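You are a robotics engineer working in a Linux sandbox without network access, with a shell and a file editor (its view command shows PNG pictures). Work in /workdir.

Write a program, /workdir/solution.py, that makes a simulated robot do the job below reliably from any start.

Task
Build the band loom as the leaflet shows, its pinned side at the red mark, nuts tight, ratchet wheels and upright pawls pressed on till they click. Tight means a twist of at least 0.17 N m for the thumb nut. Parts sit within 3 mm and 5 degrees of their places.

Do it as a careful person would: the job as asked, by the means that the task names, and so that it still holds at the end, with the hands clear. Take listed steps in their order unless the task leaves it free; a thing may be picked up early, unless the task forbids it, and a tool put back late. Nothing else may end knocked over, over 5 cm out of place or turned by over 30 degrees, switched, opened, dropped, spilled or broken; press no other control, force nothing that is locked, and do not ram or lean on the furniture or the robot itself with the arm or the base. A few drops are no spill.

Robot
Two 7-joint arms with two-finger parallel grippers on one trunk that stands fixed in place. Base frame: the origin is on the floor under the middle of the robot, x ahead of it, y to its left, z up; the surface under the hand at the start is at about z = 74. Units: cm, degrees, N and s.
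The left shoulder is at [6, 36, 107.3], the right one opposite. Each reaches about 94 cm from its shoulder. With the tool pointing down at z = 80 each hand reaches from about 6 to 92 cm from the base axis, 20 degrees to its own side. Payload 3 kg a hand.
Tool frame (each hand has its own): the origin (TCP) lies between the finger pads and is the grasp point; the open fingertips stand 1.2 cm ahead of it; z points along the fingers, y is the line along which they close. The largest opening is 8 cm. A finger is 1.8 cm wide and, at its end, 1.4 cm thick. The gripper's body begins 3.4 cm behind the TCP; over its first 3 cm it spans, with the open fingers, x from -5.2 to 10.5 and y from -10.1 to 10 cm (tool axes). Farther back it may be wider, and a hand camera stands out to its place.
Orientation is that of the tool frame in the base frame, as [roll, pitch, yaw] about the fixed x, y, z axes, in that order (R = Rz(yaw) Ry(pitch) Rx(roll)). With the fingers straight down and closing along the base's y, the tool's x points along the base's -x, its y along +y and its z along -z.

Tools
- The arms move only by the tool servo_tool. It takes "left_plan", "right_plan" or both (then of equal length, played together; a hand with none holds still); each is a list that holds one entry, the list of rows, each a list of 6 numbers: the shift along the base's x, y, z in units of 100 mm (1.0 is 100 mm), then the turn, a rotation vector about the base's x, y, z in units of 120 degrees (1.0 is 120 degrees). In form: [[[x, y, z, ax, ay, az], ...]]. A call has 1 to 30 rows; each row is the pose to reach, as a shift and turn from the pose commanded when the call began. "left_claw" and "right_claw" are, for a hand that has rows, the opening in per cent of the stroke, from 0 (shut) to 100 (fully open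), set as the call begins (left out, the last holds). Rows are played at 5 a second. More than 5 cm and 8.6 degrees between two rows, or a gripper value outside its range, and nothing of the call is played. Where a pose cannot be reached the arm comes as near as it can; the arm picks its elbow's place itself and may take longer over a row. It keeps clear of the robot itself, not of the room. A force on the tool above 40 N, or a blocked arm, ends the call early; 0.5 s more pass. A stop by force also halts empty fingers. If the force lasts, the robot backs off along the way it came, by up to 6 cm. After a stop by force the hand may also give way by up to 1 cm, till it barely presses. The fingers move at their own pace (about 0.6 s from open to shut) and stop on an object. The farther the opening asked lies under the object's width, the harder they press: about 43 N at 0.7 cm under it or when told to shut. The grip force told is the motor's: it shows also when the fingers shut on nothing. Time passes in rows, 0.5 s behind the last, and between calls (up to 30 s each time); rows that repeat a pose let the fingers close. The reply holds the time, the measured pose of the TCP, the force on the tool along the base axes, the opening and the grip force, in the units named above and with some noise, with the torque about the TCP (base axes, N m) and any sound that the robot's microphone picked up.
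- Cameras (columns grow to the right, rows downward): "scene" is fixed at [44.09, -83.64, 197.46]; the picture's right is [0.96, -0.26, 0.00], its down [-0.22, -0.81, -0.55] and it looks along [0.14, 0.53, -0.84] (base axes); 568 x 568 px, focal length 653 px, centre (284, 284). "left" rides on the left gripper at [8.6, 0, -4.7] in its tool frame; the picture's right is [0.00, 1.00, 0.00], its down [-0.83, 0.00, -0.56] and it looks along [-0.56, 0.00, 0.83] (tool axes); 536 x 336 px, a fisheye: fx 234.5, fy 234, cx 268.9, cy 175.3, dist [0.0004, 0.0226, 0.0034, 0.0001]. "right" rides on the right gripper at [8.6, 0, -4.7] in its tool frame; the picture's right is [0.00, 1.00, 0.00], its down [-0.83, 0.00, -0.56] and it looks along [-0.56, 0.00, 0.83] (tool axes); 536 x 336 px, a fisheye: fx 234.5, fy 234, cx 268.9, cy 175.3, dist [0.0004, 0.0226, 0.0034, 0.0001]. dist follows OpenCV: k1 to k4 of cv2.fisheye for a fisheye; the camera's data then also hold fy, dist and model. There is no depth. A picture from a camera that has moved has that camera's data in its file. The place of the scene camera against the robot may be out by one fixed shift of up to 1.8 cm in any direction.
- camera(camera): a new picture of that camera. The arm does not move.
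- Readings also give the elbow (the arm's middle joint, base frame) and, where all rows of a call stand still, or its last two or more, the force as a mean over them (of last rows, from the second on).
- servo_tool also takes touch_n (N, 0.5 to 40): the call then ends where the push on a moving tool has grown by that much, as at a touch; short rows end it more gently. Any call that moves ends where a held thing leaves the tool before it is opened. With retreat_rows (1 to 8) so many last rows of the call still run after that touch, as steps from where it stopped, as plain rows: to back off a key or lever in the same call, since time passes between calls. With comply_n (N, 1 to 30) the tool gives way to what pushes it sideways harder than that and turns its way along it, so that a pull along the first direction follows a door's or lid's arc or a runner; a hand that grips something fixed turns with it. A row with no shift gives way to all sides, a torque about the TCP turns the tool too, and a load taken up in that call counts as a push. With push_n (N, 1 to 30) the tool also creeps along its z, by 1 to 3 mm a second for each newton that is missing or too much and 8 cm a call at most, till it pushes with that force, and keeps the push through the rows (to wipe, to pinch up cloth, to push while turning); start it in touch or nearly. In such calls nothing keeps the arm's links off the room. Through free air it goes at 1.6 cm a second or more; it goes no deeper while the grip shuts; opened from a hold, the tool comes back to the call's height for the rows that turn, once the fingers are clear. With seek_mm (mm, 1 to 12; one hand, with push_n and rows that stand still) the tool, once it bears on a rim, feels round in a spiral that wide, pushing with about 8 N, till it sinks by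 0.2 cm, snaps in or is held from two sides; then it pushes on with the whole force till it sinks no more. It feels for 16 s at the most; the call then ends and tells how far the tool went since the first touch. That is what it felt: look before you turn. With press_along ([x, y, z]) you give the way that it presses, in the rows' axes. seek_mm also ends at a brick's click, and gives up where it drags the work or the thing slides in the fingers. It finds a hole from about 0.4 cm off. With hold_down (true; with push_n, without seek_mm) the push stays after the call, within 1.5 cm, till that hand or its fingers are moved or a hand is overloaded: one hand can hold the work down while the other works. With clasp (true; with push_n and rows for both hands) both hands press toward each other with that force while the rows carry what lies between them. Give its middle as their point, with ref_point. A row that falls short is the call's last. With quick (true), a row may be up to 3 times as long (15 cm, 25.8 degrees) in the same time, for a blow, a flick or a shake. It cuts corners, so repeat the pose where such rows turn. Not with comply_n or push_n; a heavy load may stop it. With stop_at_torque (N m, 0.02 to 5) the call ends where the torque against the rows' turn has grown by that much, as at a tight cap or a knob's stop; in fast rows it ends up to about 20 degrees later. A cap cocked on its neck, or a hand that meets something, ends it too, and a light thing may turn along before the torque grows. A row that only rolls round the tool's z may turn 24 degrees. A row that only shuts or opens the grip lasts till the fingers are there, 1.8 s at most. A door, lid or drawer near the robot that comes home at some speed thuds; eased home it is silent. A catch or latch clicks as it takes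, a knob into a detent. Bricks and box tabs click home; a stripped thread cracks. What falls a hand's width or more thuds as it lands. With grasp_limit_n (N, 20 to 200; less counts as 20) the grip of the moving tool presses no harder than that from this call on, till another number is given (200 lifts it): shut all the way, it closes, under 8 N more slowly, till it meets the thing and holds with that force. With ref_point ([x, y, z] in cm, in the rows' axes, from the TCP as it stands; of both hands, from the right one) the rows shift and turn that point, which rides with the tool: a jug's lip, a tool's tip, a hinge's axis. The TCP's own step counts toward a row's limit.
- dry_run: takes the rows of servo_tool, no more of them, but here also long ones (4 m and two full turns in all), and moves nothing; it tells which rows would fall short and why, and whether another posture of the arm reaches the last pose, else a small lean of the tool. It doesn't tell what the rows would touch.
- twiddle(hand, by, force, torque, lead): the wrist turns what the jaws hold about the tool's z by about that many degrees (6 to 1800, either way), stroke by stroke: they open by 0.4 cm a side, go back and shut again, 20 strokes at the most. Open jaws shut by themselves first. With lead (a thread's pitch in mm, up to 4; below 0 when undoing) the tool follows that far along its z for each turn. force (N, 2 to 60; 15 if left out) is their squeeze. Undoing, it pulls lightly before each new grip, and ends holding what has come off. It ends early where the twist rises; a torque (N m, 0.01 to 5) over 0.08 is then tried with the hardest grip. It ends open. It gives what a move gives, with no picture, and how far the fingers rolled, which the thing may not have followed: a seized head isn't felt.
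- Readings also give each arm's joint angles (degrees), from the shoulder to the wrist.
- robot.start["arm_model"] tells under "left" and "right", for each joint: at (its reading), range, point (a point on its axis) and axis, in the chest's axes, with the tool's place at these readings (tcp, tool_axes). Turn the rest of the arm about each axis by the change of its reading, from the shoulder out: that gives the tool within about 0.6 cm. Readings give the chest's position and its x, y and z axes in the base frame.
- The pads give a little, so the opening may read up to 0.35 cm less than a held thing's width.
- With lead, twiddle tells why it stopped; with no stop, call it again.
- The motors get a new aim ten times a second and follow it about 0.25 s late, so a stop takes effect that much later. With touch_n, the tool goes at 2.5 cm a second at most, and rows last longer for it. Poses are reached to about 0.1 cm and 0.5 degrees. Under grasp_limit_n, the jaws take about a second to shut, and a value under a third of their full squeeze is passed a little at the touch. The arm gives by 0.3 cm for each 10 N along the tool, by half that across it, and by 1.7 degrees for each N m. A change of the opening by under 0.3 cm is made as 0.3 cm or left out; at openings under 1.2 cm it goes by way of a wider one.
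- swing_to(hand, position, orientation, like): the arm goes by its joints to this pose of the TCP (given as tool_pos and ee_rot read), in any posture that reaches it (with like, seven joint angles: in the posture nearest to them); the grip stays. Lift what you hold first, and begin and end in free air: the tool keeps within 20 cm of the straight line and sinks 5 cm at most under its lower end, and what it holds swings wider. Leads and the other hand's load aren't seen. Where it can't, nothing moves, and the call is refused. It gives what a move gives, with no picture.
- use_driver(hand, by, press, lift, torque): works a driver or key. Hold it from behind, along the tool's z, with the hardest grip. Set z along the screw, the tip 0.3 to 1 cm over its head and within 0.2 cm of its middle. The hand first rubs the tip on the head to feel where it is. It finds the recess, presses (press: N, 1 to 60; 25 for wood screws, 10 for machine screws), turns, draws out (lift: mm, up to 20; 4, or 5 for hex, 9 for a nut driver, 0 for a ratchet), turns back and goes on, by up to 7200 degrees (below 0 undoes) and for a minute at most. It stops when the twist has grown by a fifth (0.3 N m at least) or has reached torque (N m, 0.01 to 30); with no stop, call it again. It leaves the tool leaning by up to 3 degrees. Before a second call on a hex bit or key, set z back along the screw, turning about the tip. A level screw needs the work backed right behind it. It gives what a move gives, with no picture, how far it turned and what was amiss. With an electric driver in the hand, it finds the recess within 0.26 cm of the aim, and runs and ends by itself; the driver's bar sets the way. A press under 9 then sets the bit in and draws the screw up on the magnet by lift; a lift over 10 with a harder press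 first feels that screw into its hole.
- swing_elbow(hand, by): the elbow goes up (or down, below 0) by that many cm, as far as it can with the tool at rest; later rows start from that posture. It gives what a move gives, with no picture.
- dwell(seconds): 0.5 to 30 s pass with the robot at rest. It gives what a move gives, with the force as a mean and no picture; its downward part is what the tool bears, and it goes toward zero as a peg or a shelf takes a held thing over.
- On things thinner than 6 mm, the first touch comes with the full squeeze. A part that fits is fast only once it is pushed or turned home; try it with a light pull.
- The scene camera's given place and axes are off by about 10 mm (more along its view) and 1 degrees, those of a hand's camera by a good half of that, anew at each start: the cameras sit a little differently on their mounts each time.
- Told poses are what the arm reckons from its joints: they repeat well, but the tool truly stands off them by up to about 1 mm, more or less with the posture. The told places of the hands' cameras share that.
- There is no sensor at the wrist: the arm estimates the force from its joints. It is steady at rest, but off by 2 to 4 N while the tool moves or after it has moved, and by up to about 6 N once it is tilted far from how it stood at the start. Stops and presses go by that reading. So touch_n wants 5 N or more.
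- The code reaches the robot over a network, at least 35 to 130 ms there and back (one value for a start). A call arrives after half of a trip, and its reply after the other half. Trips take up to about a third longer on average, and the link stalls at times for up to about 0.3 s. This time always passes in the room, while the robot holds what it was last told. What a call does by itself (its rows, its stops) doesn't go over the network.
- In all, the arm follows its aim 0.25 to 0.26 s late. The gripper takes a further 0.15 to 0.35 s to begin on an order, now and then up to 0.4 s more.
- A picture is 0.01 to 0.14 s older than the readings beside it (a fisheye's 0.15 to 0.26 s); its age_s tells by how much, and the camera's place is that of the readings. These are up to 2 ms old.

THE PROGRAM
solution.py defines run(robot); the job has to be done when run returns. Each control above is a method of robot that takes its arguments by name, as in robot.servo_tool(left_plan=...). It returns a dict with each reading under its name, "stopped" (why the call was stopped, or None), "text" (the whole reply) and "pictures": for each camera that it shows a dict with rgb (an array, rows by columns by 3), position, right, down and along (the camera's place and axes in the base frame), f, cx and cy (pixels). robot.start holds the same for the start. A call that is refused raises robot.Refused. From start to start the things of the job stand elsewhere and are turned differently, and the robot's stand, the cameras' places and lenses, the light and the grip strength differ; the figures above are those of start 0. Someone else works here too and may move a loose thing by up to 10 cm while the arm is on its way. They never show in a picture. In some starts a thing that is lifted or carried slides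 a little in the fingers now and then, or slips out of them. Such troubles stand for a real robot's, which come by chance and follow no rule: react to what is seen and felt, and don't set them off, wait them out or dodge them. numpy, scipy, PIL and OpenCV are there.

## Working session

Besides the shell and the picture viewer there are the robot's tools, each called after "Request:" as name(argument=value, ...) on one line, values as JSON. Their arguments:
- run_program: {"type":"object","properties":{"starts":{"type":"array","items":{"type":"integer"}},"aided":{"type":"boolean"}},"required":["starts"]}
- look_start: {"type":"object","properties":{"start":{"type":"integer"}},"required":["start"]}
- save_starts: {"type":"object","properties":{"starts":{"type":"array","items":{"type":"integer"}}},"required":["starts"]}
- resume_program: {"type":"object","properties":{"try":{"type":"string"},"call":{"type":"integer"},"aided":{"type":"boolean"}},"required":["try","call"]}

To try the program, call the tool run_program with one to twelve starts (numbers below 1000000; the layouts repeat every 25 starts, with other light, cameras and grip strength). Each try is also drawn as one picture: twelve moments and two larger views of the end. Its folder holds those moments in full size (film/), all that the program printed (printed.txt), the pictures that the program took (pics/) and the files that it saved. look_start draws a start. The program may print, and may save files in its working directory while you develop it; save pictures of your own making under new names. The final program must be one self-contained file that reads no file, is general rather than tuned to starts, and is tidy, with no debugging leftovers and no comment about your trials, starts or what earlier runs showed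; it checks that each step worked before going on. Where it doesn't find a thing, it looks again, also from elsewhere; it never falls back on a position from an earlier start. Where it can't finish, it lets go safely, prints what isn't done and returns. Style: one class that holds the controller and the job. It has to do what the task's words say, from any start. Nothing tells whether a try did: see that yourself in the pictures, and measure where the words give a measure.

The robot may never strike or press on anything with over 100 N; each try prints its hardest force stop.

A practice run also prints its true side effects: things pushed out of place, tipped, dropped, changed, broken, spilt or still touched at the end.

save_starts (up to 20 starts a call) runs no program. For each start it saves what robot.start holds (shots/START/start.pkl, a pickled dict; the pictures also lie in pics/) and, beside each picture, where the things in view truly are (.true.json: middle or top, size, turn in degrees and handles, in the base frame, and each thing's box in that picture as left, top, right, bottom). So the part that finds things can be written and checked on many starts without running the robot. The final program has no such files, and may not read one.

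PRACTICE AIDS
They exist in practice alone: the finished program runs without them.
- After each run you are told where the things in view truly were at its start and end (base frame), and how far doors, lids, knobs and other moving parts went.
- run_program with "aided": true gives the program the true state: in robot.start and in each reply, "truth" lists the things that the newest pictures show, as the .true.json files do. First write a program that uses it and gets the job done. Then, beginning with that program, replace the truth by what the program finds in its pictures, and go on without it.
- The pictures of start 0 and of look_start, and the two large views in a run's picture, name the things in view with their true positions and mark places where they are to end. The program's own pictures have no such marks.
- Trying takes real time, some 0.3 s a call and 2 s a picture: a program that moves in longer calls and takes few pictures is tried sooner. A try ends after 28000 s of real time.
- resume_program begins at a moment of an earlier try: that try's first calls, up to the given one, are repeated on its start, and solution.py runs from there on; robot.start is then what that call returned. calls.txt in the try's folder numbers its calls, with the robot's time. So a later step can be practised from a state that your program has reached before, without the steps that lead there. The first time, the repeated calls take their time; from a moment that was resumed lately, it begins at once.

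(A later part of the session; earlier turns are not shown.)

```bash
cd /workdir && cat src/a_geometry.py src/b_shapes.py
```

```text
"""Builds the band loom of the leaflet with a two-armed robot.

Lengths are cm, forces N, angles degrees. A pose is a 4 x 4 matrix. The loom's frame lies on the
table under the middle of the base: u runs along it, v across it away from the red mark, w up.
"""
from functools import lru_cache
from itertools import islice, product
from types import SimpleNamespace as Record

import cv2
import numpy as np
from scipy.spatial import cKDTree
from scipy.spatial.transform import Rotation

HANDS = ("left", "right")
OTHER = {"left": "right", "right": "left"}
TABLE = 74.0
UP = np.array([0.0, 0.0, 1.0])


# ---------------------------------------------------------------- poses

def shift(x=0.0, y=0.0, z=0.0):
    pose = np.eye(4)
    pose[:3, 3] = x, y, z
    return pose


def turn(x=0.0, y=0.0, z=0.0):
    """The pose of a rotation vector."""
    pose = np.eye(4)
    pose[:3, :3] = cv2.Rodrigues(np.radians([float(x), float(y), float(z)]))[0]
    return pose


def nudge(step):
    """The pose of a shift and a rotation vector, given as six numbers."""
    return shift(*step[:3]) @ turn(*step[3:6])


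def inverse(pose):
    back = np.eye(4)
    back[:3, :3] = pose[:3, :3].T
    back[:3, 3] = -pose[:3, :3].T @ pose[:3, 3]
    return back


def carry(pose, points):
    return np.asarray(points, float) @ pose[:3, :3].T + pose[:3, 3]


def gap(start, end):
    """The shift and the rotation vector, in the outer axes, that lead from one pose to another."""
    spin = Rotation.from_matrix(end[:3, :3] @ start[:3, :3].T).as_rotvec(degrees=True)
    return np.concatenate([end[:3, 3] - start[:3, 3], spin])


def moved(pose, step):
    """The pose after a shift and a turn about its own origin, both in the outer axes."""
    out = pose.copy()
    out[:3, 3] += step[:3]
    if len(step) > 3:
        out[:3, :3] = turn(*step[3:])[:3, :3] @ pose[:3, :3]
    return out


def heading(pose):
    return np.degrees(np.arctan2(pose[1, 0], pose[0, 0]))


def wrap(angle, period=360.0):
    return (angle + period / 2) % period - period / 2


def unit(vectors):
    vectors = np.asarray(vectors, float)
    return vectors / np.maximum(np.linalg.norm(vectors, axis=-1, keepdims=True), 1e-9)


def lying(x, y, yaw, z=TABLE):
    return shift(x, y, z) @ turn(z=yaw)


def pointing_down(point, yaw=0.0, lean=0.0):
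    """A tool pose. At yaw 0 its camera is on the robot's side; a lean tips the fingers away from the camera."""
    return shift(*point) @ turn(z=yaw) @ turn(y=180 - lean)


# ---------------------------------------------------------------- shapes

def block(u, v, w, stuff, axis=-1):
    """A box or, with an axis, the cylinder that fills it. A single number is a half width."""
    spans = [(-s, s) if np.isscalar(s) else sorted(s) for s in (u, v, w)]
    return np.array([s[0] for s in spans]), np.array([s[1] for s in spans]), axis, stuff


def around(middle, half):
    return middle - half, middle + half


def between(end, cuts):
    """The stretches of -end .. end that lie between the cuts."""
    marks = [-end] + [m for cut in sorted(cuts) for m in cut] + [end]
    return list(zip(marks[::2], marks[1::2]))


def depth_in(shape, points):
    """How far points lie outside each solid of a shape (below 0: inside); points by solids."""
    off = np.ascontiguousarray(points.T)[:, None, :] - shape.middle.T[:, :, None]
    out = np.abs(off) - shape.half.T[:, :, None]
    for k in np.flatnonzero(shape.axis >= 0):
        a, b = (shape.axis[k] + 1) % 3, (shape.axis[k] + 2) % 3
        out[a, k] = np.hypot(off[a, k], off[b, k]) - shape.half[k, a]
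        out[b, k] = -9.0
    return (np.sqrt((np.maximum(out, 0) ** 2).sum(0)) + np.minimum(out.max(0), 0)).T


def ray_hits(shape, start, way, grow=0.0):
    """Where rays enter each solid of a shape, in lengths of their way (inf: a miss); rays by solids."""
    way = np.where(np.abs(way) < 1e-9, 1e-9, way)
    half = shape.half + grow
    near = np.empty((len(way), len(half)))
    far = np.empty_like(near)
    for a in range(3):
        centre = (shape.middle[:, a] - start[..., a, None]) / way[:, a, None]
        width = half[:, a] / np.abs(way[:, a, None])
        near = centre - width if a == 0 else np.maximum(near, centre - width)
        far = centre + width if a == 0 else np.minimum(far, centre + width)
    for k in np.flatnonzero(shape.axis >= 0):
        ab = [(shape.axis[k] + 1) % 3, (shape.axis[k] + 2) % 3]
        flat, off = way[:, ab], shape.middle[k, ab] - start[..., ab]
        square = (flat ** 2).sum(1)
        centre = (flat * off).sum(1) / square
        room = half[k, ab[0]] ** 2 - (off ** 2).sum(-1) + centre ** 2 * square
        width = np.sqrt(np.maximum(room, 0) / square)
        near[:, k] = np.where(room > 0, np.maximum(near[:, k], centre - width), np.inf)
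        far[:, k] = np.minimum(far[:, k], centre + width)
    return np.where((near < far) & (far > 0), near, np.inf)


def steps(low, high, pitch):
    count = max(1, int(round((high - low) / pitch)))
    return low + (np.arange(count) + 0.5) * (high - low) / count


def rim(middle, radius, axis, side, pitch, sign=1, arc=(0, 360)):
    """Edge samples round a circle: point, tangent and the outward normals of the two faces that meet there."""
    a, b, c = np.eye(3)[[(axis + 1) % 3, (axis + 2) % 3, axis]]
    angle = steps(*np.radians(arc), min(pitch / radius, 0.5))[:, None]
    out = np.cos(angle) * a + np.sin(angle) * b
    return np.stack([middle + radius * out, np.cross(c, out), sign * out, np.tile(side * c, (len(out), 1))], 1)


def line(start, end, first, second, pitch):
    """Edge samples along a straight edge, in the form that rim gives."""
    start, end = np.array(start, float), np.array(end, float)
    share = steps(0, 1, pitch / np.linalg.norm(end - start))[:, None]
    rest = [np.tile(unit(v), (len(share), 1)) for v in (end - start, first, second)]
    return np.stack([start + share * (end - start)] + rest, 1)


def skin(shape):
    """Points spread over the faces of a shape's solids, for collision checks."""
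    found = []
    for middle, half, axis in zip(shape.middle, shape.half, shape.axis):
        marks = [np.linspace(-1, 1, int(2 * h / 0.9) + 2 + 2 * (axis not in (-1, a))) for a, h in enumerate(half)]
        points = np.stack(np.meshgrid(*marks), -1).reshape(-1, 3)
        points = points[np.abs(points).max(1) == 1]
        if axis >= 0:
            flat = points * (np.arange(3) != axis)
            points += flat * (np.abs(flat).max(1) / np.maximum(np.linalg.norm(flat, axis=1), 1e-9) - 1)[:, None]
        found.append(middle + points * half)
    return np.concatenate(found)


def make_shape(solids, extra=(), pitch=0.2, plain=()):
    """Joins solids to a shape and samples its edges. Solids listed in plain only fill space."""
    low, high, axis, stuff = (np.array(column) for column in zip(*solids))
    shape = Record(middle=(low + high) / 2, half=(high - low) / 2, axis=axis, stuff=stuff, pitch=pitch,
                   low=low.min(0), high=high.max(0))
    shape.round = [k for k in np.flatnonzero(axis >= 0) if k not in plain]
    edges = list(extra)
    for k in set(range(len(solids))) - set(plain):
        if axis[k] >= 0:
            found = [rim(shape.middle[k] + side * shape.half[k] * np.eye(3)[axis[k]],
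                         shape.half[k, (axis[k] + 1) % 3], axis[k], side, pitch) for side in (-1, 1)]
        else:
            found = []
            for a in range(3):
                along, b, c = np.eye(3)[[a, (a + 1) % 3, (a + 2) % 3]]
                for first, second in ((b, c), (b, -c), (-b, c), (-b, -c)):
                    corner = shape.middle[k] + shape.half[k] * (first + second)
                    found.append(line(corner - shape.half[k] * along, corner + shape.half[k] * along,
                                      first, second, pitch))
        found = np.concatenate(found)
        covered = sum(depth_in(shape, found[:, 0] + 0.004 * (i * found[:, 2] + j * found[:, 3])).min(1) < 0
                      for i, j in ((1, 1), (1, -1), (-1, 1)))
        edges.append(found[covered == 0])
    shape.edges = np.concatenate(edges) if edges else np.zeros((0, 4, 3))
    shape.skin = skin(shape)
    volumes = shape.half.prod(1)
    shape.centre = volumes @ shape.middle / volumes.sum()
    return shape


SLAB, ROW, STUD_U, STUD_TOP = 2.0, 4.75, 15.0, 13.0
PANEL_TOP = SLAB + 8.5
RAIL_TOP = PANEL_TOP + 1.2
BOARD_U, BEAM_U, ROLLER_U, PIN_U = 12.2, 9.8, 4.8, 6.8
BEAM_W, ROLLER_W, PIN_W = PANEL_TOP - 0.77, PANEL_TOP - 0.55, PANEL_TOP - 3.9
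STUDS = [(u, v) for v in (ROW, -ROW) for u in (-STUD_U, STUD_U)]


def base_shape():
    rows, holes = [around(v, 0.8) for v in (-ROW, ROW)], [around(u, 2.05) for u in (-8, 8)]
    solids = [block(16.5, v, (0.2, SLAB), "brown") for v in between(7, rows)]
    solids += [block(u, v, (0.2, SLAB), "brown") for u in between(16.5, holes) for v in rows]
    solids += [block(5, (-7.03, -6.02), (0.2, SLAB + 0.03), "red")]
    for u, v in STUDS:
        solids += [block(around(u, 0.28), around(v, 0.28), (SLAB, STUD_TOP - 1.3), "dull", 2),
                   block(around(u, 0.26), around(v, 0.26), (STUD_TOP - 1.3, STUD_TOP), "steel", 2)]
    return make_shape(solids, pitch=0.3)


def panel_shape(pinned):
    grooves = [around(-BOARD_U, 0.45), around(0, 0.35), around(BOARD_U, 0.45)]
    notches = {around(s * u, half): depth for s in (-1, 1) for u, half, depth in ((BEAM_U, 0.65, 1.3), (ROLLER_U, 0.5, 0.95))}
    solids = [block(u, 0.75, (0, 8.5), "pale") for u in between(13.5, grooves + list(notches))]
    solids += [block(u, (-0.75, 0.25), (0, 8.5), "pale") for u in grooves]
    solids += [block(u, 0.75, (0, 8.5 - depth), "pale") for u, depth in notches.items()]
    solids += [block(around(u, 2), 0.75, (-1.4, 0), "pale") for u in (-8, 8)]
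    if pinned:
        solids += [block(around(u, 0.2), (-1.75, -0.75), around(PIN_W - SLAB, 0.2), "brass", 1) for u in (-PIN_U, PIN_U)]
    return make_shape(solids)


def heddle_shape():
    solids = [block(0.3, 4.45, (0, 8.3), "teal"), block(0.3, 3.85, (8.3, 14.1), "teal"),
              block(0.3, 2.2, (14.1, 14.9), "teal"), block(0.3, 0.8, (14.9, 15.5), "teal")]
    extra = []
    for u in (-0.3, 0.3):
        for side in (-1, 1):
            extra += [line((u, side * 3.85, 8.5), (u, side * 3.85, 13.8), (u, 0, 0), (0, side, 0), 0.2),
                      line((u, side * 3.5, 14.35), (u, side * 1.0, 15.4), (u, 0, 0), (0, side * 0.42, 1), 0.2)]
    return make_shape(solids, extra, plain=(1, 2, 3))


def beam_shape(radius, bands):
    solids = [block(radius, v, radius, stuff, 1) for v, stuff in bands]
    solids += [block(radius - 0.1, 3.9, radius - 0.1, "pale", 1), block(0.5, 5.5, 0.5, "pale", 1),
               block(0.3, (-7.0, -5.5), 0.3, "steel", 1)]
    return make_shape(solids)


def rail_shape():
    holes = [rim(np.array([u, 0, w]), 0.38, 2, side, 0.15, -1) for u in (-STUD_U, STUD_U) for w, side in ((0, -1), (1.2, 1))]
    return make_shape([block(16.2, 0.75, (0, 1.2), "brown")], holes)


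def nut_shape():
    holes = [rim(np.array([0, 0, w]), 0.33, 2, side, 0.12, -1) for w, side in ((0, -1), (1.2, 1))]
    return make_shape([block(1.2, 1.2, (0.3, 1.2), "brass", 2), block(0.7, 0.7, (0, 0.3), "brass", 2)], holes, 0.12)


def wheel_shape():
    corners = [radius * turn(z=middle + angle)[:3, 0] for middle in np.arange(0, 360, 22.5)
               for radius, angle in ((2.15, -9.0), (2.4, -2.0), (2.4, 2.0), (2.15, 9.0))]
    teeth = [line(a + w * UP, b + w * UP, np.cross(b - a, UP), side * UP, 0.15)
             for a, b in zip(corners, corners[1:] + corners[:1]) for w, side in ((0, -1), (0.8, 1))]
    return make_shape([block(2.15, 2.15, (0, 0.8), "black", 2), block(1.18, 1.18, (0.8, 2.3), "black", 2)], teeth, 0.15, plain=(0,))


def pawl_shape():
    wide, narrow, length = 0.9, 0.45, 3.2
    slope = np.degrees(np.arcsin((wide - narrow) / length))
    solids = [block(around(length * s, wide + (narrow - wide) * s), wide + (narrow - wide) * s, (0, 1.2), "red", 2)
              for s in np.linspace(0, 1, 8)]
    extra = []
    for w, side in ((0, -1), (1.2, 1)):
        extra += [rim(np.array([0, 0, w]), wide, 2, side, 0.12, arc=(90 - slope, 270 + slope)),
                  rim(np.array([length, 0, w]), narrow, 2, side, 0.12, arc=(slope - 90, 90 - slope)),
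                  rim(np.array([0, 0, w]), 0.25, 2, side, 0.12, -1)]
        for s in (-1, 1):
            out = np.array([np.sin(np.radians(slope)), s * np.cos(np.radians(slope)), 0])
            extra.append(line((0, 0, w) + wide * out, (length, 0, w) + narrow * out, out, (0, 0, side), 0.12))
    shape = make_shape(solids, extra, 0.12, plain=range(8))
    shape.round = [0, 7]
    return shape


def cradle_shape():
    notches = [around(u, half) for u, half in ((-8.3, 0.73), (-2.3, 0.73), (3.7, 0.56), (8.7, 0.56))]
    solids = [block(10.7, 5.5, (0.2, 0.4), "grey")]
    for v in (around(-ROW, 0.75), around(ROW, 0.75)):
        solids += [block(10.7, v, (0.4, 2.4), "grey")] + [block(u, v, (2.4, 3.4), "grey") for u in between(10.7, notches)]
    return make_shape(solids, pitch=0.3)


def make_shapes():
    stripes = zip(np.linspace(-3, 3, 8), np.linspace(-3, 3, 8)[1:], "red pale red blue red pale red".split())
    return {"base": base_shape(), "pinned": panel_shape(True), "plain": panel_shape(False),
            "board": make_shape([block(0.4, 4.45, (0, 5), "orange")]), "heddle": heddle_shape(),
            "roller": make_shape([block(0.7, 3.9, 0.7, "orange", 1), block(0.4, 5.5, 0.4, "orange", 1)]),
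            "warp": beam_shape(1.9, [((a, b), stuff) for a, b, stuff in stripes]),
            "cloth": beam_shape(1.5, [(3.0, "blue")]), "rail": rail_shape(), "nut": nut_shape(),
            "wheel": wheel_shape(), "pawl": pawl_shape(), "cradle": cradle_shape(),
            "panel rack": make_shape([block(11, 5.5, (0.2, 1.6), "grey")], pitch=0.3),
            "board rack": make_shape([block(6.25, 5.25, (0.2, 2.2), "grey")], pitch=0.3)}


SHAPES = make_shapes()
NO_SHAPE = make_shape([block(0.01, 0.01, 0.01, "none")], plain=(0,))


@lru_cache
def hand_shape(width):
    """The gripper in its tool frame, with the fingers this far apart; the first six solids are the fingers."""
    solids = []
    for side in (-1, 1):
        inner = side * width / 2
        solids += [block(0.9, (inner, inner + side * 1.45), (-0.7, 1.2), "hand"),
                   block(1.0, (inner + side * 0.6, inner + side * 2.2), (-2.0, -0.7), "hand"),
                   block(1.1, (inner + side * 0.6, inner + side * 2.7), (-3.4, -2.0), "hand")]
    solids += [block(2.0, 10.1, (-4.6, -3.4), "hand"), block(2.5, 10.3, (-6.5, -4.6), "hand"),
               block(3.2, 10.3, (-11.5, -6.5), "hand"), block((-5.3, -2.0), 1.7, (-8.4, -4.3), "hand"),
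               block((7.2, 11.2), 1.7, (-8.4, -4.4), "hand"), block((2.5, 7.2), 0.8, (-10.0, -6.5), "hand"),
               block(4.6, (-4.6, 9.6), (-17.0, -11.5), "hand"), block(5.5, 5.5, (-27.0, -17.0), "hand", 2)]
    return make_shape(solids, plain=range(len(solids)))


@lru_cache
def finger_shade(width):
    """What the hand's own camera sees of the hand, with the clear edges of the fingertips."""
    solids, edges = [block(2.2, 10.1, (-6.0, -3.2), "hand")], []
    for side in (-1, 1):
        pad, back, outer = (side * (width / 2 + thick) for thick in (0.0, 0.91, 1.4))
        solids += [block(0.88, (pad, outer), (-0.8, 0.88), "hand"),
                   block(1.1, (pad + side * 0.4, pad + side * 2.7), (-3.4, -0.7), "hand")]
        edges += [line((0.88, y, -0.45), (0.88, y, 0.75), (1, 0, 0), (0, side, 0), 0.12) for y in (back, outer)]
        edges += [line((0.88, pad + side * 0.15, 0.88), (0.88, outer - side * 0.1, 0.88), (1, 0, 0), (0, 0, 1), 0.12)]
    return make_shape(solids, edges, 0.12, plain=range(len(solids)))
```

```bash
cd /workdir && cat src/c_camera.py src/d_fit.py
```

```text
# ---------------------------------------------------------------- cameras

def to_pixels(view, local):
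    """The pixels of points given in the camera's own axes."""
    if view.dist is None:
        scale = 1 / np.maximum(local[..., 2], 1e-3)
    else:
        across = np.maximum(np.hypot(local[..., 0], local[..., 1]), 1e-9)
        angle = np.arctan2(across, local[..., 2])
        scale = angle * np.polyval(np.append(view.dist[::-1], 1), angle ** 2) / across
    return local[..., :2] * scale[..., None] * view.focus + view.centre


def to_rays(view, pixels):
    """Unit rays, in the camera's own axes, through pixels."""
    flat = (np.asarray(pixels, float) - view.centre) / view.focus
    if view.dist is None:
        return unit(np.concatenate([flat, np.ones(flat.shape[:-1] + (1,))], -1))
    bent = np.maximum(np.linalg.norm(flat, axis=-1, keepdims=True), 1e-9)
    angle = bent
    for _ in range(6):
        angle = bent / np.polyval(np.append(view.dist[::-1], 1), angle ** 2)
    return np.concatenate([flat / bent * np.sin(angle), np.cos(angle)], -1)


def eye(view):
    """The pose of the camera that took a view."""
    return view.tool @ view.mount.pose


def project(view, points):
    return to_pixels(view, carry(inverse(eye(view)), points))


def on_level(view, pixels, height):
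    """Where the rays through pixels meet a level plane."""
    camera = eye(view)
    way = to_rays(view, pixels) @ camera[:3, :3].T
    return camera[:3, 3] + way * ((height - camera[2, 3]) / np.minimum(way[..., 2:], -1e-3))


def sample(image, pixels, border=cv2.BORDER_REPLICATE):
    pixels = pixels.astype(np.float32)
    return cv2.remap(image, pixels[..., 0], pixels[..., 1], cv2.INTER_LINEAR, borderMode=border)


def in_picture(view, pixels, margin=4):
    rows, columns = view.rgb.shape[:2]
    inside = ((pixels > margin) & (pixels < (columns - 1 - margin, rows - 1 - margin))).all(-1)
    return inside if view.dist is None else inside & (np.linalg.norm(pixels - view.centre, axis=-1) < 262 - margin)


# ---------------------------------------------------------------- fitting shapes to pictures

REACH_PX, STEP_PX = 14.0, 0.5
MOUNT_SPREAD = (0.5, 0.5, 0.9, 0.5, 0.5, 0.5)
OFFSETS = np.arange(-REACH_PX, REACH_PX + STEP_PX / 2, STEP_PX)


def outline(shape, camera):
    """The edge samples of a shape that face a camera at this place in the shape's frame."""
    found = [shape.edges]
    for k in shape.round:
        along = np.eye(3)[shape.axis[k]]
        flat = (camera - shape.middle[k]) * (1 - along)
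        radius, distance = shape.half[k] @ (1 - along) / 2, np.linalg.norm(flat)
        if distance > 1.2 * radius:
            for side in (-1, 1):
                out = flat * radius / distance ** 2 + side * np.cross(along, flat / distance) * np.sqrt(1 - (radius / distance) ** 2)
                middle, half = shape.middle[k] + radius * out, shape.half[k] * along
                edge = line(middle - half, middle + half, flat, -flat, shape.pitch)
                edge[:, 2:] += 1e-3 * out
                found.append(edge[depth_in(shape, edge[:, 0] + 0.004 * out).min(1) > 0])
    edges = np.concatenate(found)
    return edges[(((camera - edges[:, :1]) * edges[:, 2:]).sum(2) > 0).any(1)]


def hidden(points, camera, things, own=None, grow=0.12):
    """Which points the things hide from a camera. A thing has a shape and a pose."""
    shut = np.zeros(len(points), bool)
    for thing in things:
        shape, back = thing.shape, inverse(thing.pose)
        start = carry(back, camera)
        way = carry(back, points) - start
        bounds = Record(middle=(shape.low + shape.high)[None] / 2, half=(shape.high - shape.low)[None] / 2, axis=np.array([-1]))
        near = np.flatnonzero(~shut & (ray_hits(bounds, start, way, grow)[:, 0] < 1))
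        if len(near):
            hit = ray_hits(shape, start, way[near], -0.003 if thing is own else grow).min(1)
            shut[near] = (1 - hit) * np.linalg.norm(way[near], axis=1) > (0.05 if thing is own else 4 * grow)
    return shut


def trace(view, things, thing, frame):
    """The visible edge samples of a thing in a view, how sharply the picture changes across each, and how
    they move with a step of the frame or of the camera."""
    shape, pose = thing.shape, thing.pose
    camera = eye(view)
    edges = outline(shape, carry(inverse(pose), camera[:3, 3]))
    to_camera = inverse(camera) @ pose
    pixels = to_pixels(view, carry(to_camera, edges[:, 0]))
    keep = in_picture(view, pixels)
    keep[keep] = ~hidden(carry(pose, edges[keep, 0]), camera[:3, 3], view.shades + things, thing)
    edges, pixels = edges[keep], pixels[keep]
    if len(edges) < 4:
        return None
    local = carry(to_camera, edges[:, 0])
    slopes = np.stack([to_pixels(view, local + 1e-3 * axis) - pixels for axis in np.eye(3)], 2) / 1e-3
    along = np.einsum("nij,nj->ni", slopes, edges[:, 1] @ to_camera[:3, :3].T)
    span = np.linalg.norm(along, axis=1) * shape.pitch
    along = unit(along)
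    normal = along[:, ::-1] * (1, -1)
    outward = np.einsum("nij,nj->ni", slopes, edges[:, 2:].sum(1) @ to_camera[:3, :3].T)
    normal *= np.where((outward * normal).sum(1) < 0, -1, 1)[:, None]
    weight = np.clip(span / 3, 0.05, 1)
    first, second = cKDTree(pixels).query_pairs(5, output_type="ndarray").T
    apart = np.abs(((pixels[first] - pixels[second]) * normal[first]).sum(1))
    crowded = (apart > 0.5) & (apart < 2.6) & (np.abs((normal[first] * normal[second]).sum(1)) > 0.96)
    weight[np.concatenate([first[crowded], second[crowded]])] *= 0.15
    spots = pixels[:, None] + OFFSETS[:, None] * normal[:, None]
    colour = sum(sample(view.image, spots + side * along[:, None]) for side in (-1, 0, 1)) / 3
    change = np.zeros(colour.shape[:2])
    change[:, 1:-1] = np.linalg.norm(colour[:, 2:] - colour[:, :-2], axis=2)
    pull = np.einsum("ni,nij->nj", normal, slopes)
    to_frame = inverse(frame) @ camera
    own = pull @ to_frame[:3, :3].T
    return Record(pixels=pixels, weight=weight, change=change, view=view,
                  by_thing=np.hstack([own, np.radians(np.cross(carry(to_frame, local), own))]),
                  by_camera=-np.hstack([pull, np.radians(np.cross(local, pull))]))


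def nearest_edge(change, expected, window):
    """For each sample the offset of the best edge near the expected one, and how clear that edge is."""
    peak = np.zeros_like(change)
    peak[:, 1:-1] = change[:, 1:-1] * (change[:, 1:-1] >= change[:, :-2]) * (change[:, 1:-1] > change[:, 2:])
    merit = np.sqrt(peak) * np.maximum(0, 1 - ((OFFSETS - expected[:, None]) / window) ** 2)
    rows, best = np.arange(len(change)), np.clip(merit.argmax(1), 2, len(OFFSETS) - 3)
    before, top, after = (change[rows, best + k] for k in (-2, 0, 2))
    fine = np.clip((before - after) / np.minimum(before - 2 * top + after, -1e-6), -1, 1)
    return OFFSETS[best] + fine * STEP_PX, np.clip((top - 2.5) / 8, 0, 1) * (merit.max(1) > 0)


def search(change, weight, slope, spread, tries=1500):
    """The step of the unknowns, within about twice their spread, that lays the samples on the most edges."""
    chosen = np.random.default_rng(0).choice(len(weight), min(len(weight), 300), replace=False, p=weight / weight.sum())
    change, slope = np.sqrt(change[chosen]).astype(np.float32), slope[chosen] * spread
    chance = np.random.default_rng(1)
    best, rows = np.zeros((1, len(spread))), np.arange(len(chosen))
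    reach = np.sqrt((slope ** 2).sum(1).mean())
    for scale in (1.0, 0.4, 0.15):
        blur = np.clip(0.3 * reach * scale, 0.3, 2.0) / STEP_PX
        smooth = cv2.GaussianBlur(change, (2 * int(2 * blur) + 3, 1), blur)
        smooth -= smooth.mean(1, keepdims=True)
        smooth[:, [0, -1]] = 0
        pool = np.vstack([best, best[chance.integers(len(best), size=tries)] + scale * chance.normal(size=(tries, len(spread)))])
        index = np.clip(np.rint((pool @ slope.T + REACH_PX) / STEP_PX).astype(int), 0, len(OFFSETS) - 1)
        merit = smooth[rows, index].mean(1) - 0.004 * (pool ** 2).sum(1)
        best = pool[np.argsort(-merit)[:8]]
    return best[0] * spread


def settle(change, weight, slope, spread, offset, start, windows):
    """Robust least squares for a step of the unknowns. The prior lies at -offset with the given spread."""
    step = start
    for window in windows:
        found, clear = nearest_edge(change, slope @ step, window)
        for _ in range(3):
            miss = found - slope @ step
            trust = weight * clear / (1 + (miss / (0.25 * window)) ** 2) ** 2 / 0.8 ** 2
            normal = slope.T @ (slope * trust[:, None]) + np.diag(spread ** -2.0)
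            step = np.linalg.solve(normal, slope.T @ (trust * found) - offset / spread ** 2)
    return step, (np.abs(found - slope @ step) < 1.0) * clear, np.sqrt(np.diag(np.linalg.inv(normal)))


def fit(views, things, groups, spread, rough=None, mounts=()):
    """Moves each group of things, as one body, till its edges lie on those in the views. Spread tells how far
    off each group may be, rough how far to search for it first. Camera mounts that are given are corrected
    too; once no search is needed, the fingertips in the pictures help with that.
    Gives for each group the share of its edges that were found, their number and the doubt that is left."""
    spreads = np.concatenate([spread] * len(groups) + [MOUNT_SPREAD] * len(mounts))
    total = np.zeros(len(spreads))
    for stage, windows in enumerate([(6, 4), (4, 2.5), (2.5, 1.5)][0 if mounts or rough is not None else 1:]):
        traces = [(k, trace(view, things, thing, group[0].pose)) for k, group in enumerate(groups) for thing in group for view in views]
        if mounts and rough is None:
            traces += [(-1, trace(view, [], view.shades[0], view.tool)) for view in views]
        traces = [(k, t) for k, t in traces if t is not None]
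        if not traces:
            return [Record(share=0.0, support=0.0, doubt=np.array(spread)) for _ in groups]
        change, weight = np.vstack([t.change for _, t in traces]), np.concatenate([t.weight for _, t in traces])
        owner = np.concatenate([np.full(len(t.weight), k) for k, t in traces])
        slope = np.vstack([np.hstack([t.by_thing * (j == k) for j in range(len(groups))]
                                     + [t.by_camera * (t.view.mount is mount) for mount in mounts]) for k, t in traces])
        start = np.zeros(len(spreads))
        if stage == 0 and rough is not None:
            wide = np.concatenate([rough] * len(groups) + [MOUNT_SPREAD] * len(mounts))
            start = search(change, weight, slope, wide)
            total -= start
        step, met, doubt = settle(change, weight, slope, spreads, total, start, windows)
        total += step
        for group, own in zip(groups, step.reshape(-1, 6)):
            put_at(group, group[0].pose @ nudge(own))
        for mount, own in zip(mounts, step.reshape(-1, 6)[len(groups):]):
            mount.pose = mount.pose @ nudge(own)
    return [Record(share=met @ (weight * (owner == k)) / max(weight @ (owner == k), 1e-6), support=met @ (weight * (owner == k)),
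                   doubt=doubt[6 * k:6 * k + 6]) for k in range(len(groups))]


def best_fit(views, things, group, starts, spread, rough):
    """Fits a group from each of some poses, and keeps the fit that finds the most edges."""
    tries = []
    for start in starts:
        put_at(group, start)
        tries.append((fit(views, things, [group], spread, rough)[0], group[0].pose))
    found, pose = max(tries, key=lambda pair: pair[0].share)
    put_at(group, pose)
    return found
```

```bash
cd /workdir && cat src/e_find.py src/f_arms.py
```

```text
# ---------------------------------------------------------------- finding things by colour

# Means and spreads of log red/green, log blue/green and log brightness, all against the table's colour.
TINTS = {"table": ((0.0, 0.0, -0.1), (0.06, 0.06, 0.35)), "brown": ((0.41, -0.08, -0.15), (0.08, 0.07, 0.3)),
         "red": ((1.25, 0.1, 0.25), (0.3, 0.1, 0.35)), "orange": ((0.6, -0.24, 0.0), (0.09, 0.09, 0.35)),
         "blue": ((-0.45, 0.72, 0.05), (0.17, 0.17, 0.35)), "pale": ((0.29, -0.22, 0.3), (0.06, 0.08, 0.3)),
         "teal": ((-0.5, 0.12, -0.4), (0.2, 0.07, 0.35)), "black": ((0.12, 0.1, -1.1), (0.09, 0.09, 0.3)),
         "grey": ((0.13, 0.1, 0.2), (0.05, 0.05, 0.35)), "brass": ((0.34, -0.78, 0.25), (0.12, 0.18, 0.45))}
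CELL = 0.3
# The heights in its own frame at which each kind is looked for, and its main colour.
LOOKS = {"base": ((1.9,), "brown"), "pinned": ((8.2, 4.0), "pale"), "plain": ((8.2, 4.0), "pale"),
         "heddle": ((13.0, 4.0), "teal"), "board": ((4.6, 2.8), "orange"), "warp": ((0.5,), "red"), "cloth": ((0.5,), "blue"),
         "roller": ((0.2,), "orange"), "rail": ((1.0,), "brown"), "wheel": ((0.6,), "black"), "pawl": ((0.9,), "red"),
         "nut": ((0.9,), "brass"), "panel rack": ((), "grey"), "board rack": ((2.1,), "grey"), "cradle": ((3.2,), "grey")}
# The turn about the upright after which a kind looks the same again.
PERIOD = {"board": 180, "heddle": 180, "roller": 180, "rail": 180, "wheel": 22.5, "nut": 15}
ROLLING = ("roller", "warp", "cloth")
# How far off a thing that stands on the table may be, and how far to search for it; the same for one that lies anyhow.
FLAT, ROUGH = (1, 1, 0.05, 0.1, 0.1, 3), (0.4, 0.4, 0.01, 0.01, 0.01, 2)
ADRIFT, ADRIFT_ROUGH = (0.4, 0.4, 0.4, 8, 8, 8), (0.25, 0.25, 0.25, 3, 3, 3)
# What stands in each rack, and where.
RACKED = {"panel rack": [("pinned", lying(0, -3, 0, 1.8)), ("plain", lying(0, 3, 180, 1.8))],
          "board rack": [("heddle", lying(4.9, 0, 0, 0.4)), ("board", lying(-0.05, 0, 0, 0.4)), ("board", lying(-4.7, 0, 0, 0.4))],
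          "cradle": [("warp", lying(-8.3, 0, 0, 2.95)), ("cloth", lying(-2.3, 0, 0, 2.95)),
                     ("roller", lying(3.7, 0, 0, 2.95)), ("roller", lying(8.7, 0, 0, 2.95))]}


def level_grid(box, height, cell=CELL):
    x, y = np.meshgrid(np.arange(box[0], box[1], cell), np.arange(box[2], box[3], cell))
    return np.stack([x, y, np.full_like(x, height)], -1)


def table_colour(views):
    colours = []
    for view in views:
        pixels = project(view, level_grid((58, 95, -65, 65), TABLE, 1.0))
        colours.append(sample(view.image, pixels)[in_picture(view, pixels)] + 1)
    colours = np.concatenate(colours)
    green = colours[:, 1] / colours[:, 0]
    return np.median(colours[(green > np.percentile(green, 50)) & (green < np.percentile(green, 90))], axis=0)


def tints(view):
    """For each named colour, how likely each pixel is to show it."""
    if not hasattr(view, "tints"):
        log = np.log((cv2.GaussianBlur(view.image, (3, 3), 0.7) + 1) / view.mount.table)
        traits = np.stack([log[..., 0] - log[..., 1], log[..., 2] - log[..., 1], log.max(2)], -1)
        odds = {name: (1 + (((traits - mean) / spread) ** 2).sum(2) / 6) ** -4 for name, (mean, spread) in TINTS.items()}
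        total = sum(odds.values()) + 0.003
        view.tints = {name: (value / total).astype(np.float32) for name, value in odds.items()}
    return view.tints


def unexplained(view, things):
    """A mask of the pixels that show none of the things."""
    rows, columns = view.rgb.shape[:2]
    pixels = np.stack(np.meshgrid(np.arange(1, columns, 3), np.arange(1, rows, 3)), -1)
    camera = eye(view)
    far = carry(camera, 150 * to_rays(view, pixels.reshape(-1, 2)))
    free = in_picture(view, pixels) & ~hidden(far, camera[:3, 3], view.shades + things).reshape(pixels.shape[:2])
    return cv2.resize(free.astype(np.float32), (columns, rows))


def plan_of(views, masks, grid, stuffs):
    """For each colour, how well the views agree that it is found at the points of a grid."""
    sums, total = dict.fromkeys(stuffs, 0.0), 0.1
    for view, mask in zip(views, masks):
        pixels = project(view, grid)
        weight = sample(mask, pixels, cv2.BORDER_CONSTANT) * np.minimum(1, 35 / np.linalg.norm(grid - eye(view)[:3, 3], axis=2)) ** 3
        total = total + weight
        for stuff in stuffs:
            sums[stuff] = sums[stuff] + weight * sample(tints(view)[stuff], pixels)
    return {stuff: (value / total).astype(np.float32) for stuff, value in sums.items()}


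def stencil(thing, offset, height, patch):
    """For each colour, the weights that a level cut through a thing gives to a patch of the plan."""
    depth = depth_in(thing.shape, carry(inverse(offset), patch.reshape(-1, 3)) * (1, 1, 0) + (0, 0, height))
    inside, stuff = depth.min(1).reshape(patch.shape[:2]) < 0.02, thing.shape.stuff[depth.argmin(1)].reshape(patch.shape[:2])
    away = cv2.distanceTransform((~inside).astype(np.uint8), cv2.DIST_L2, 3) * CELL
    cuts = {s: inside & (stuff == s) for s in TINTS if (inside & (stuff == s)).sum() > 8}
    weights = {s: cut / cut.sum() / len(cuts) for s, cut in cuts.items()}
    ring = (away > 0.4) & (away < 1.3)
    weights[LOOKS[thing.kind][1]] -= 0.6 * ring / ring.sum()
    return weights


def likeliest(views, others, group, box):
    """The merit and the pose of the place in a box where the colours of a group show best, its first thing
    standing upright at the height it has now. What the other things explain is left out."""
    level = group[0].pose[2, 3]
    offsets = [inverse(group[0].pose) @ thing.pose for thing in group]
    size = max(np.hypot(*carry(offset, thing.shape.skin)[:, :2].T).max() for thing, offset in zip(group, offsets))
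    size = np.ceil((size + 1.3) / CELL) * CELL
    patch = level_grid((-size, size + CELL / 2, -size, size + CELL / 2), 0.0)
    masks = [unexplained(view, others) for view in views]
    layers = []
    for thing, offset in zip(group, offsets):
        for height in LOOKS[thing.kind][0]:
            weights = stencil(thing, offset, height, patch)
            grid = level_grid(box, level + offset[2, 3] + height)
            layers.append([(plan, weights[stuff]) for stuff, plan in plan_of(views, masks, grid, weights).items()])
    best = (-1.0, group[0].pose)
    for yaw in np.arange(0, PERIOD.get(group[0].kind, 360), np.clip(45 / size, 2.5, 10)):
        twist = cv2.getRotationMatrix2D((len(patch) // 2,) * 2, -float(yaw), 1)
        merit = sum(cv2.filter2D(plan, -1, cv2.warpAffine(weights, twist, patch.shape[:2]), borderType=cv2.BORDER_CONSTANT)
                    for layer in layers for plan, weights in layer) / len(layers)
        if merit.max() > best[0]:
            best = (float(merit.max()), lying(*grid.reshape(-1, 3)[merit.argmax(), :2], yaw, level))
    return best


def inner_points(shape):
    """Points just under a shape's skin, and the colour of each."""
    owner = depth_in(shape, shape.skin).argmin(1)
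    return shape.skin + np.clip(shape.middle[owner] - shape.skin, -0.2, 0.2), shape.stuff[owner]


def solids_of(thing, stuff):
    """The thing without its solids of other colours."""
    shape, keep = thing.shape, thing.shape.stuff == stuff
    return Record(pose=thing.pose, shape=Record(middle=shape.middle[keep], half=shape.half[keep], axis=shape.axis[keep],
                                                low=shape.low, high=shape.high))


def evidence(views, others, stuff, box, cell):
    """How strongly the views speak for something new of one colour at each point of a grid over the table."""
    grid = np.stack([level_grid(box, height, cell) for height in TABLE + np.arange(cell / 2, 18, cell)])
    total = 0.0
    for view in views:
        new = cv2.erode(unexplained(view, [solids_of(thing, stuff) for thing in others if stuff in thing.shape.stuff]), np.ones((3, 3)))
        support = tints(view)[stuff] - 0.35
        image = np.maximum(support, 0) * new + 1.5 * np.minimum(support, 0) * unexplained(view, others)
        total = total + np.stack([sample(image, project(view, layer), cv2.BORDER_CONSTANT) for layer in grid])
    return total / len(views), grid


def likeliest_pose(views, others, part, box):
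    """The pose, in any attitude, in which a part's main colour shows best within a box."""
    chance, stuff, cell = np.random.default_rng(len(views)), LOOKS[part.kind][1], 0.3 if box[3] - box[2] < 70 else 0.45
    merit, grid = evidence(views, others, stuff, box, cell)
    odds = np.maximum(merit - 0.3 * merit.max(), 0).ravel().astype(float) ** 2 + 1e-12
    spots = grid.reshape(-1, 3)[chance.choice(len(odds), 12000, p=odds / odds.sum())]
    merit = np.pad(merit, 1, constant_values=-0.5)
    points, stuffs = inner_points(part.shape)
    points = chance.permutation(points[stuffs == stuff])[:120] - part.shape.centre
    levers = np.sqrt((points ** 2).sum(1).mean() - (points ** 2).mean(0))
    level = Rotation.from_euler("z", chance.uniform(0, 7, (len(spots), 1))) * Rotation.create_group("O")[chance.integers(24, size=len(spots))]
    turns = Rotation.concatenate([level[::2], Rotation.random(len(spots) // 2, 0)])
    places = spots - turns.apply(points[chance.integers(len(points), size=len(spots))])
    for scale in np.geomspace(0.15 * levers.max() + 0.5, 0.06, 16):
        cells = np.rint((points @ turns.inv().as_matrix() + places[:, None] - grid[0, 0, 0]) / cell + 1).astype(int)
        x, y, z = np.clip(cells, 0, np.array(merit.shape[::-1]) - 1).T
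        best = np.argsort(-merit[z, y, x].mean(0))[:int(8 + 80 * scale)]
        parents = np.concatenate([best, chance.choice(best, 3000)])
        noise = scale * chance.normal(size=(len(parents), 6)) * chance.random((len(parents), 1))
        noise[:len(best)] = 0
        turns, places = turns[parents] * Rotation.from_rotvec(noise[:, 3:] / levers), places[parents] + noise[:, :3]
    return shift(*places[0]) @ turn(*turns[0].as_rotvec(degrees=True)) @ shift(*-part.shape.centre)


def attitudes(part):
    """Poses in which a part fills about the space that it fills now, each with whether it lies flat on the table."""
    shape, found = part.shape, []
    space = cKDTree(carry(part.pose, shape.skin))
    for quarter, flat in product(Rotation.create_group("O").as_rotvec(degrees=True), (True, False)):
        pose = part.pose @ shift(*shape.centre) @ turn(*quarter)
        if flat:
            axis = np.abs(pose[2, :3]).argmax()
            tilt = Rotation.align_vectors([UP], [pose[:3, axis] * np.sign(pose[2, axis])])[0]
            pose = moved(pose, np.append(np.zeros(3), tilt.as_rotvec(degrees=True)))
        pose = pose @ shift(*-shape.centre)
        pose = moved(pose, UP * flat * (TABLE - carry(pose, shape.skin)[:, 2].min()))
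        if space.query(carry(pose, shape.skin))[0].mean() < 0.75:
            found.append((pose, flat))
    return found


def fit_fallen(views, things, part):
    """Fits a part that may lie in any attitude near its pose. Where in doubt, it lies flat and upright.
    Gives the share of its edges that were found."""
    tries = []
    for part.pose, flat in attitudes(part):
        group = [Record(shape=NO_SHAPE, pose=shift(*carry(part.pose, part.shape.centre))), part]
        found = fit(views, things, [group], *((FLAT, ROUGH) if flat else (ADRIFT, ADRIFT_ROUGH)))[0]
        merit = found.share + 0.5 * colour_share(views, things, part)[0] + 0.08 * flat + 0.05 * part.pose[2, 2]
        tries.append((merit, found.share, part.pose))
    _, share, part.pose = max(tries, key=lambda entry: entry[0])
    if part.kind in ROLLING:
        part.pose = part.pose @ turn(y=np.degrees(np.arctan2(part.pose[2, 0], part.pose[2, 2])))
    return share


def colour_share(views, things, thing):
    """How much of what the views should show of a thing has the thing's colours, and how many samples tell."""
    shape, inner, found = thing.shape, inner_points(thing.shape)[0], []
    for view in views:
        camera, points = eye(view)[:3, 3], carry(thing.pose, inner)
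        pixels = project(view, points)
        keep = in_picture(view, pixels) & ~hidden(points, camera, view.shades + [t for t in things if t is not thing])
        start = carry(inverse(thing.pose), camera)
        stuffs = shape.stuff[ray_hits(shape, start, inner - start).argmin(1)]
        for stuff in set(stuffs[keep]) & set(TINTS):
            found += list(sample(tints(view)[stuff], pixels[None, keep & (stuffs == stuff)])[0])
    return float(np.sum(found) / max(len(found), 1)), len(found)


def pins_seen(views, things, panel):
    """How much brass shows where a panel would have its pins."""
    points = carry(panel.pose, [(u, v, PIN_W - SLAB) for u in (-PIN_U, PIN_U) for v in (-1.2, -1.45, -1.7)])
    others = [thing for thing in things if thing is not panel] + [Record(shape=SHAPES["plain"], pose=panel.pose)]
    found = []
    for view in views:
        pixels = project(view, points)
        keep = in_picture(view, pixels) & ~hidden(points, eye(view)[:3, 3], others + view.shades, grow=0.05)
        found += list(sample(tints(view)["brass"], pixels[None])[0][keep])
    return np.sum(found) / max(len(found), 1)


def table_plan(views, things):
    """The polygon round the table top, and the points in it where something stands that is no part of the job."""
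    grid = level_grid((40, 100, -95, 95), TABLE, 0.5)
    agreed = plan_of(views, [unexplained(view, things) for view in views], grid, ["table"])["table"]
    bare, covered = (cv2.morphologyEx(mask.astype(np.uint8), cv2.MORPH_OPEN, np.ones((5, 5), np.uint8)) for mask in (agreed > 0.5, agreed < 0.2))
    _, labels, sizes, _ = cv2.connectedComponentsWithStats(bare)
    border = cv2.convexHull(grid[labels == 1 + sizes[1:, cv2.CC_STAT_AREA].argmax()][:, :2].astype(np.float32))
    points = grid[covered > 0][:, :2]
    strange = cKDTree(cloud(things)[:, :2]).query(points)[0] > 5
    return Record(outline=border, clutter=points[strange & [cv2.pointPolygonTest(border, tuple(point), True) > 1.5 for point in points]])


def new_thing(kind, pose, rack=None):
    """A thing of the job. Its rack is what it stands in and moves with; the base is the rack of seated parts.
    It is lost from a fall till it is found, and astray till it is taken up again."""
    return Record(kind=kind, shape=SHAPES[kind], pose=pose, rack=rack, lost=False, astray=False)


def put_at(group, pose):
    """Moves a group of things as one body, so that the first has this pose."""
    change = pose @ np.linalg.inv(group[0].pose)
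    for thing in group:
        thing.pose = change @ thing.pose

# ---------------------------------------------------------------- arms

SHOULDER = {"left": np.array([6.0, 36.0, 107.3]), "right": np.array([6.0, -36.0, 107.3])}
SPIN_RANGE = {"left": (-209.0, 119.0), "right": (-119.0, 209.0)}
UPPER_ARM, FOREARM, STRETCH = 32.66, 39.27, 71.6


def arm_of(hand, tool):
    """The arm that holds a tool pose with its elbow up: the way from the shoulder to the wrist and its length,
    the forearm's axis, and how far the last joint is turned from where the camera faces the forearm."""
    along = tool[:3, 2]
    flange = forearm = tool[:3, 3] - 20.7 * along - SHOULDER[hand]
    for _ in range(2):
        out = unit(forearm - (forearm @ along) * along)
        centre = flange - 8.8 * out
        length = np.sqrt(centre @ centre)
        way = centre / length
        dip = np.arccos(min(1.0, (FOREARM ** 2 + length ** 2 - UPPER_ARM ** 2) / (2 * FOREARM * length))) + np.radians(12)
        forearm = way * np.cos(dip) - unit(UP - way[2] * way) * np.sin(dip)
    middle = sum(SPIN_RANGE[hand]) / 2
    return Record(way=way, length=length, forearm=forearm,
                  spin=middle + wrap(np.degrees(np.arctan2(-out @ tool[:3, 1], -out @ tool[:3, 0])) - middle))


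def bearing(hand, point):
    """The heading from the shoulder to a point."""
    return np.degrees(np.arctan2(point[1] - SHOULDER[hand][1], point[0] - SHOULDER[hand][0]))


def nearer_hand(point):
    return "left" if point[1] > 0 else "right"


def points_ahead(tool):
    return tool[0, 2] > 0.88


def reaches(hand, tool, spare=0.0, spare_spin=8.0):
    arm, (low, high) = arm_of(hand, tool), SPIN_RANGE[hand]
    return arm.length < STRETCH - spare and low + spare_spin < arm.spin < high - spare_spin


def within_reach(hand, tool):
    """The pose drawn in toward the shoulder as far as the arm's length demands."""
    for _ in range(3):
        arm = arm_of(hand, tool)
        if arm.length > STRETCH - 0.3:
            tool = moved(tool, -unit(arm.way * (1, 1, 0)) * (arm.length - STRETCH + 0.3))
    return tool


def stretch_of(hand, start, end, pace=4.5, twist=7.5):
    """Poses from start to end in even steps. A long turn goes the way round that the last joint allows."""
    def rolled(roll, count):
        step = gap(start, end @ turn(z=-roll))
        return [moved(start, step * share) @ turn(z=roll * share) for share in np.arange(1, count + 1) / count]

    def strain(roll):
        spins = [arm_of(hand, tool).spin for tool in [start] + rolled(roll, 12)]
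        return np.abs(np.diff(spins)).max()

    roll = 0.0
    if not points_ahead(start) and not points_ahead(end) and np.linalg.norm(gap(start, end)[3:]) > 20:
        quaternion = Rotation.from_matrix(start[:3, :3].T @ end[:3, :3]).as_quat()
        short = wrap(2 * np.degrees(np.arctan2(quaternion[2], quaternion[3])))
        roll = min((short, short - np.copysign(360, short)), key=lambda roll: max(strain(roll), 100))
    step = gap(start, end @ turn(z=-roll))
    return rolled(roll, int(max(1, np.ceil(np.linalg.norm(step[:3]) / pace), np.ceil(np.hypot(np.linalg.norm(step[3:]), roll) / twist))))
```

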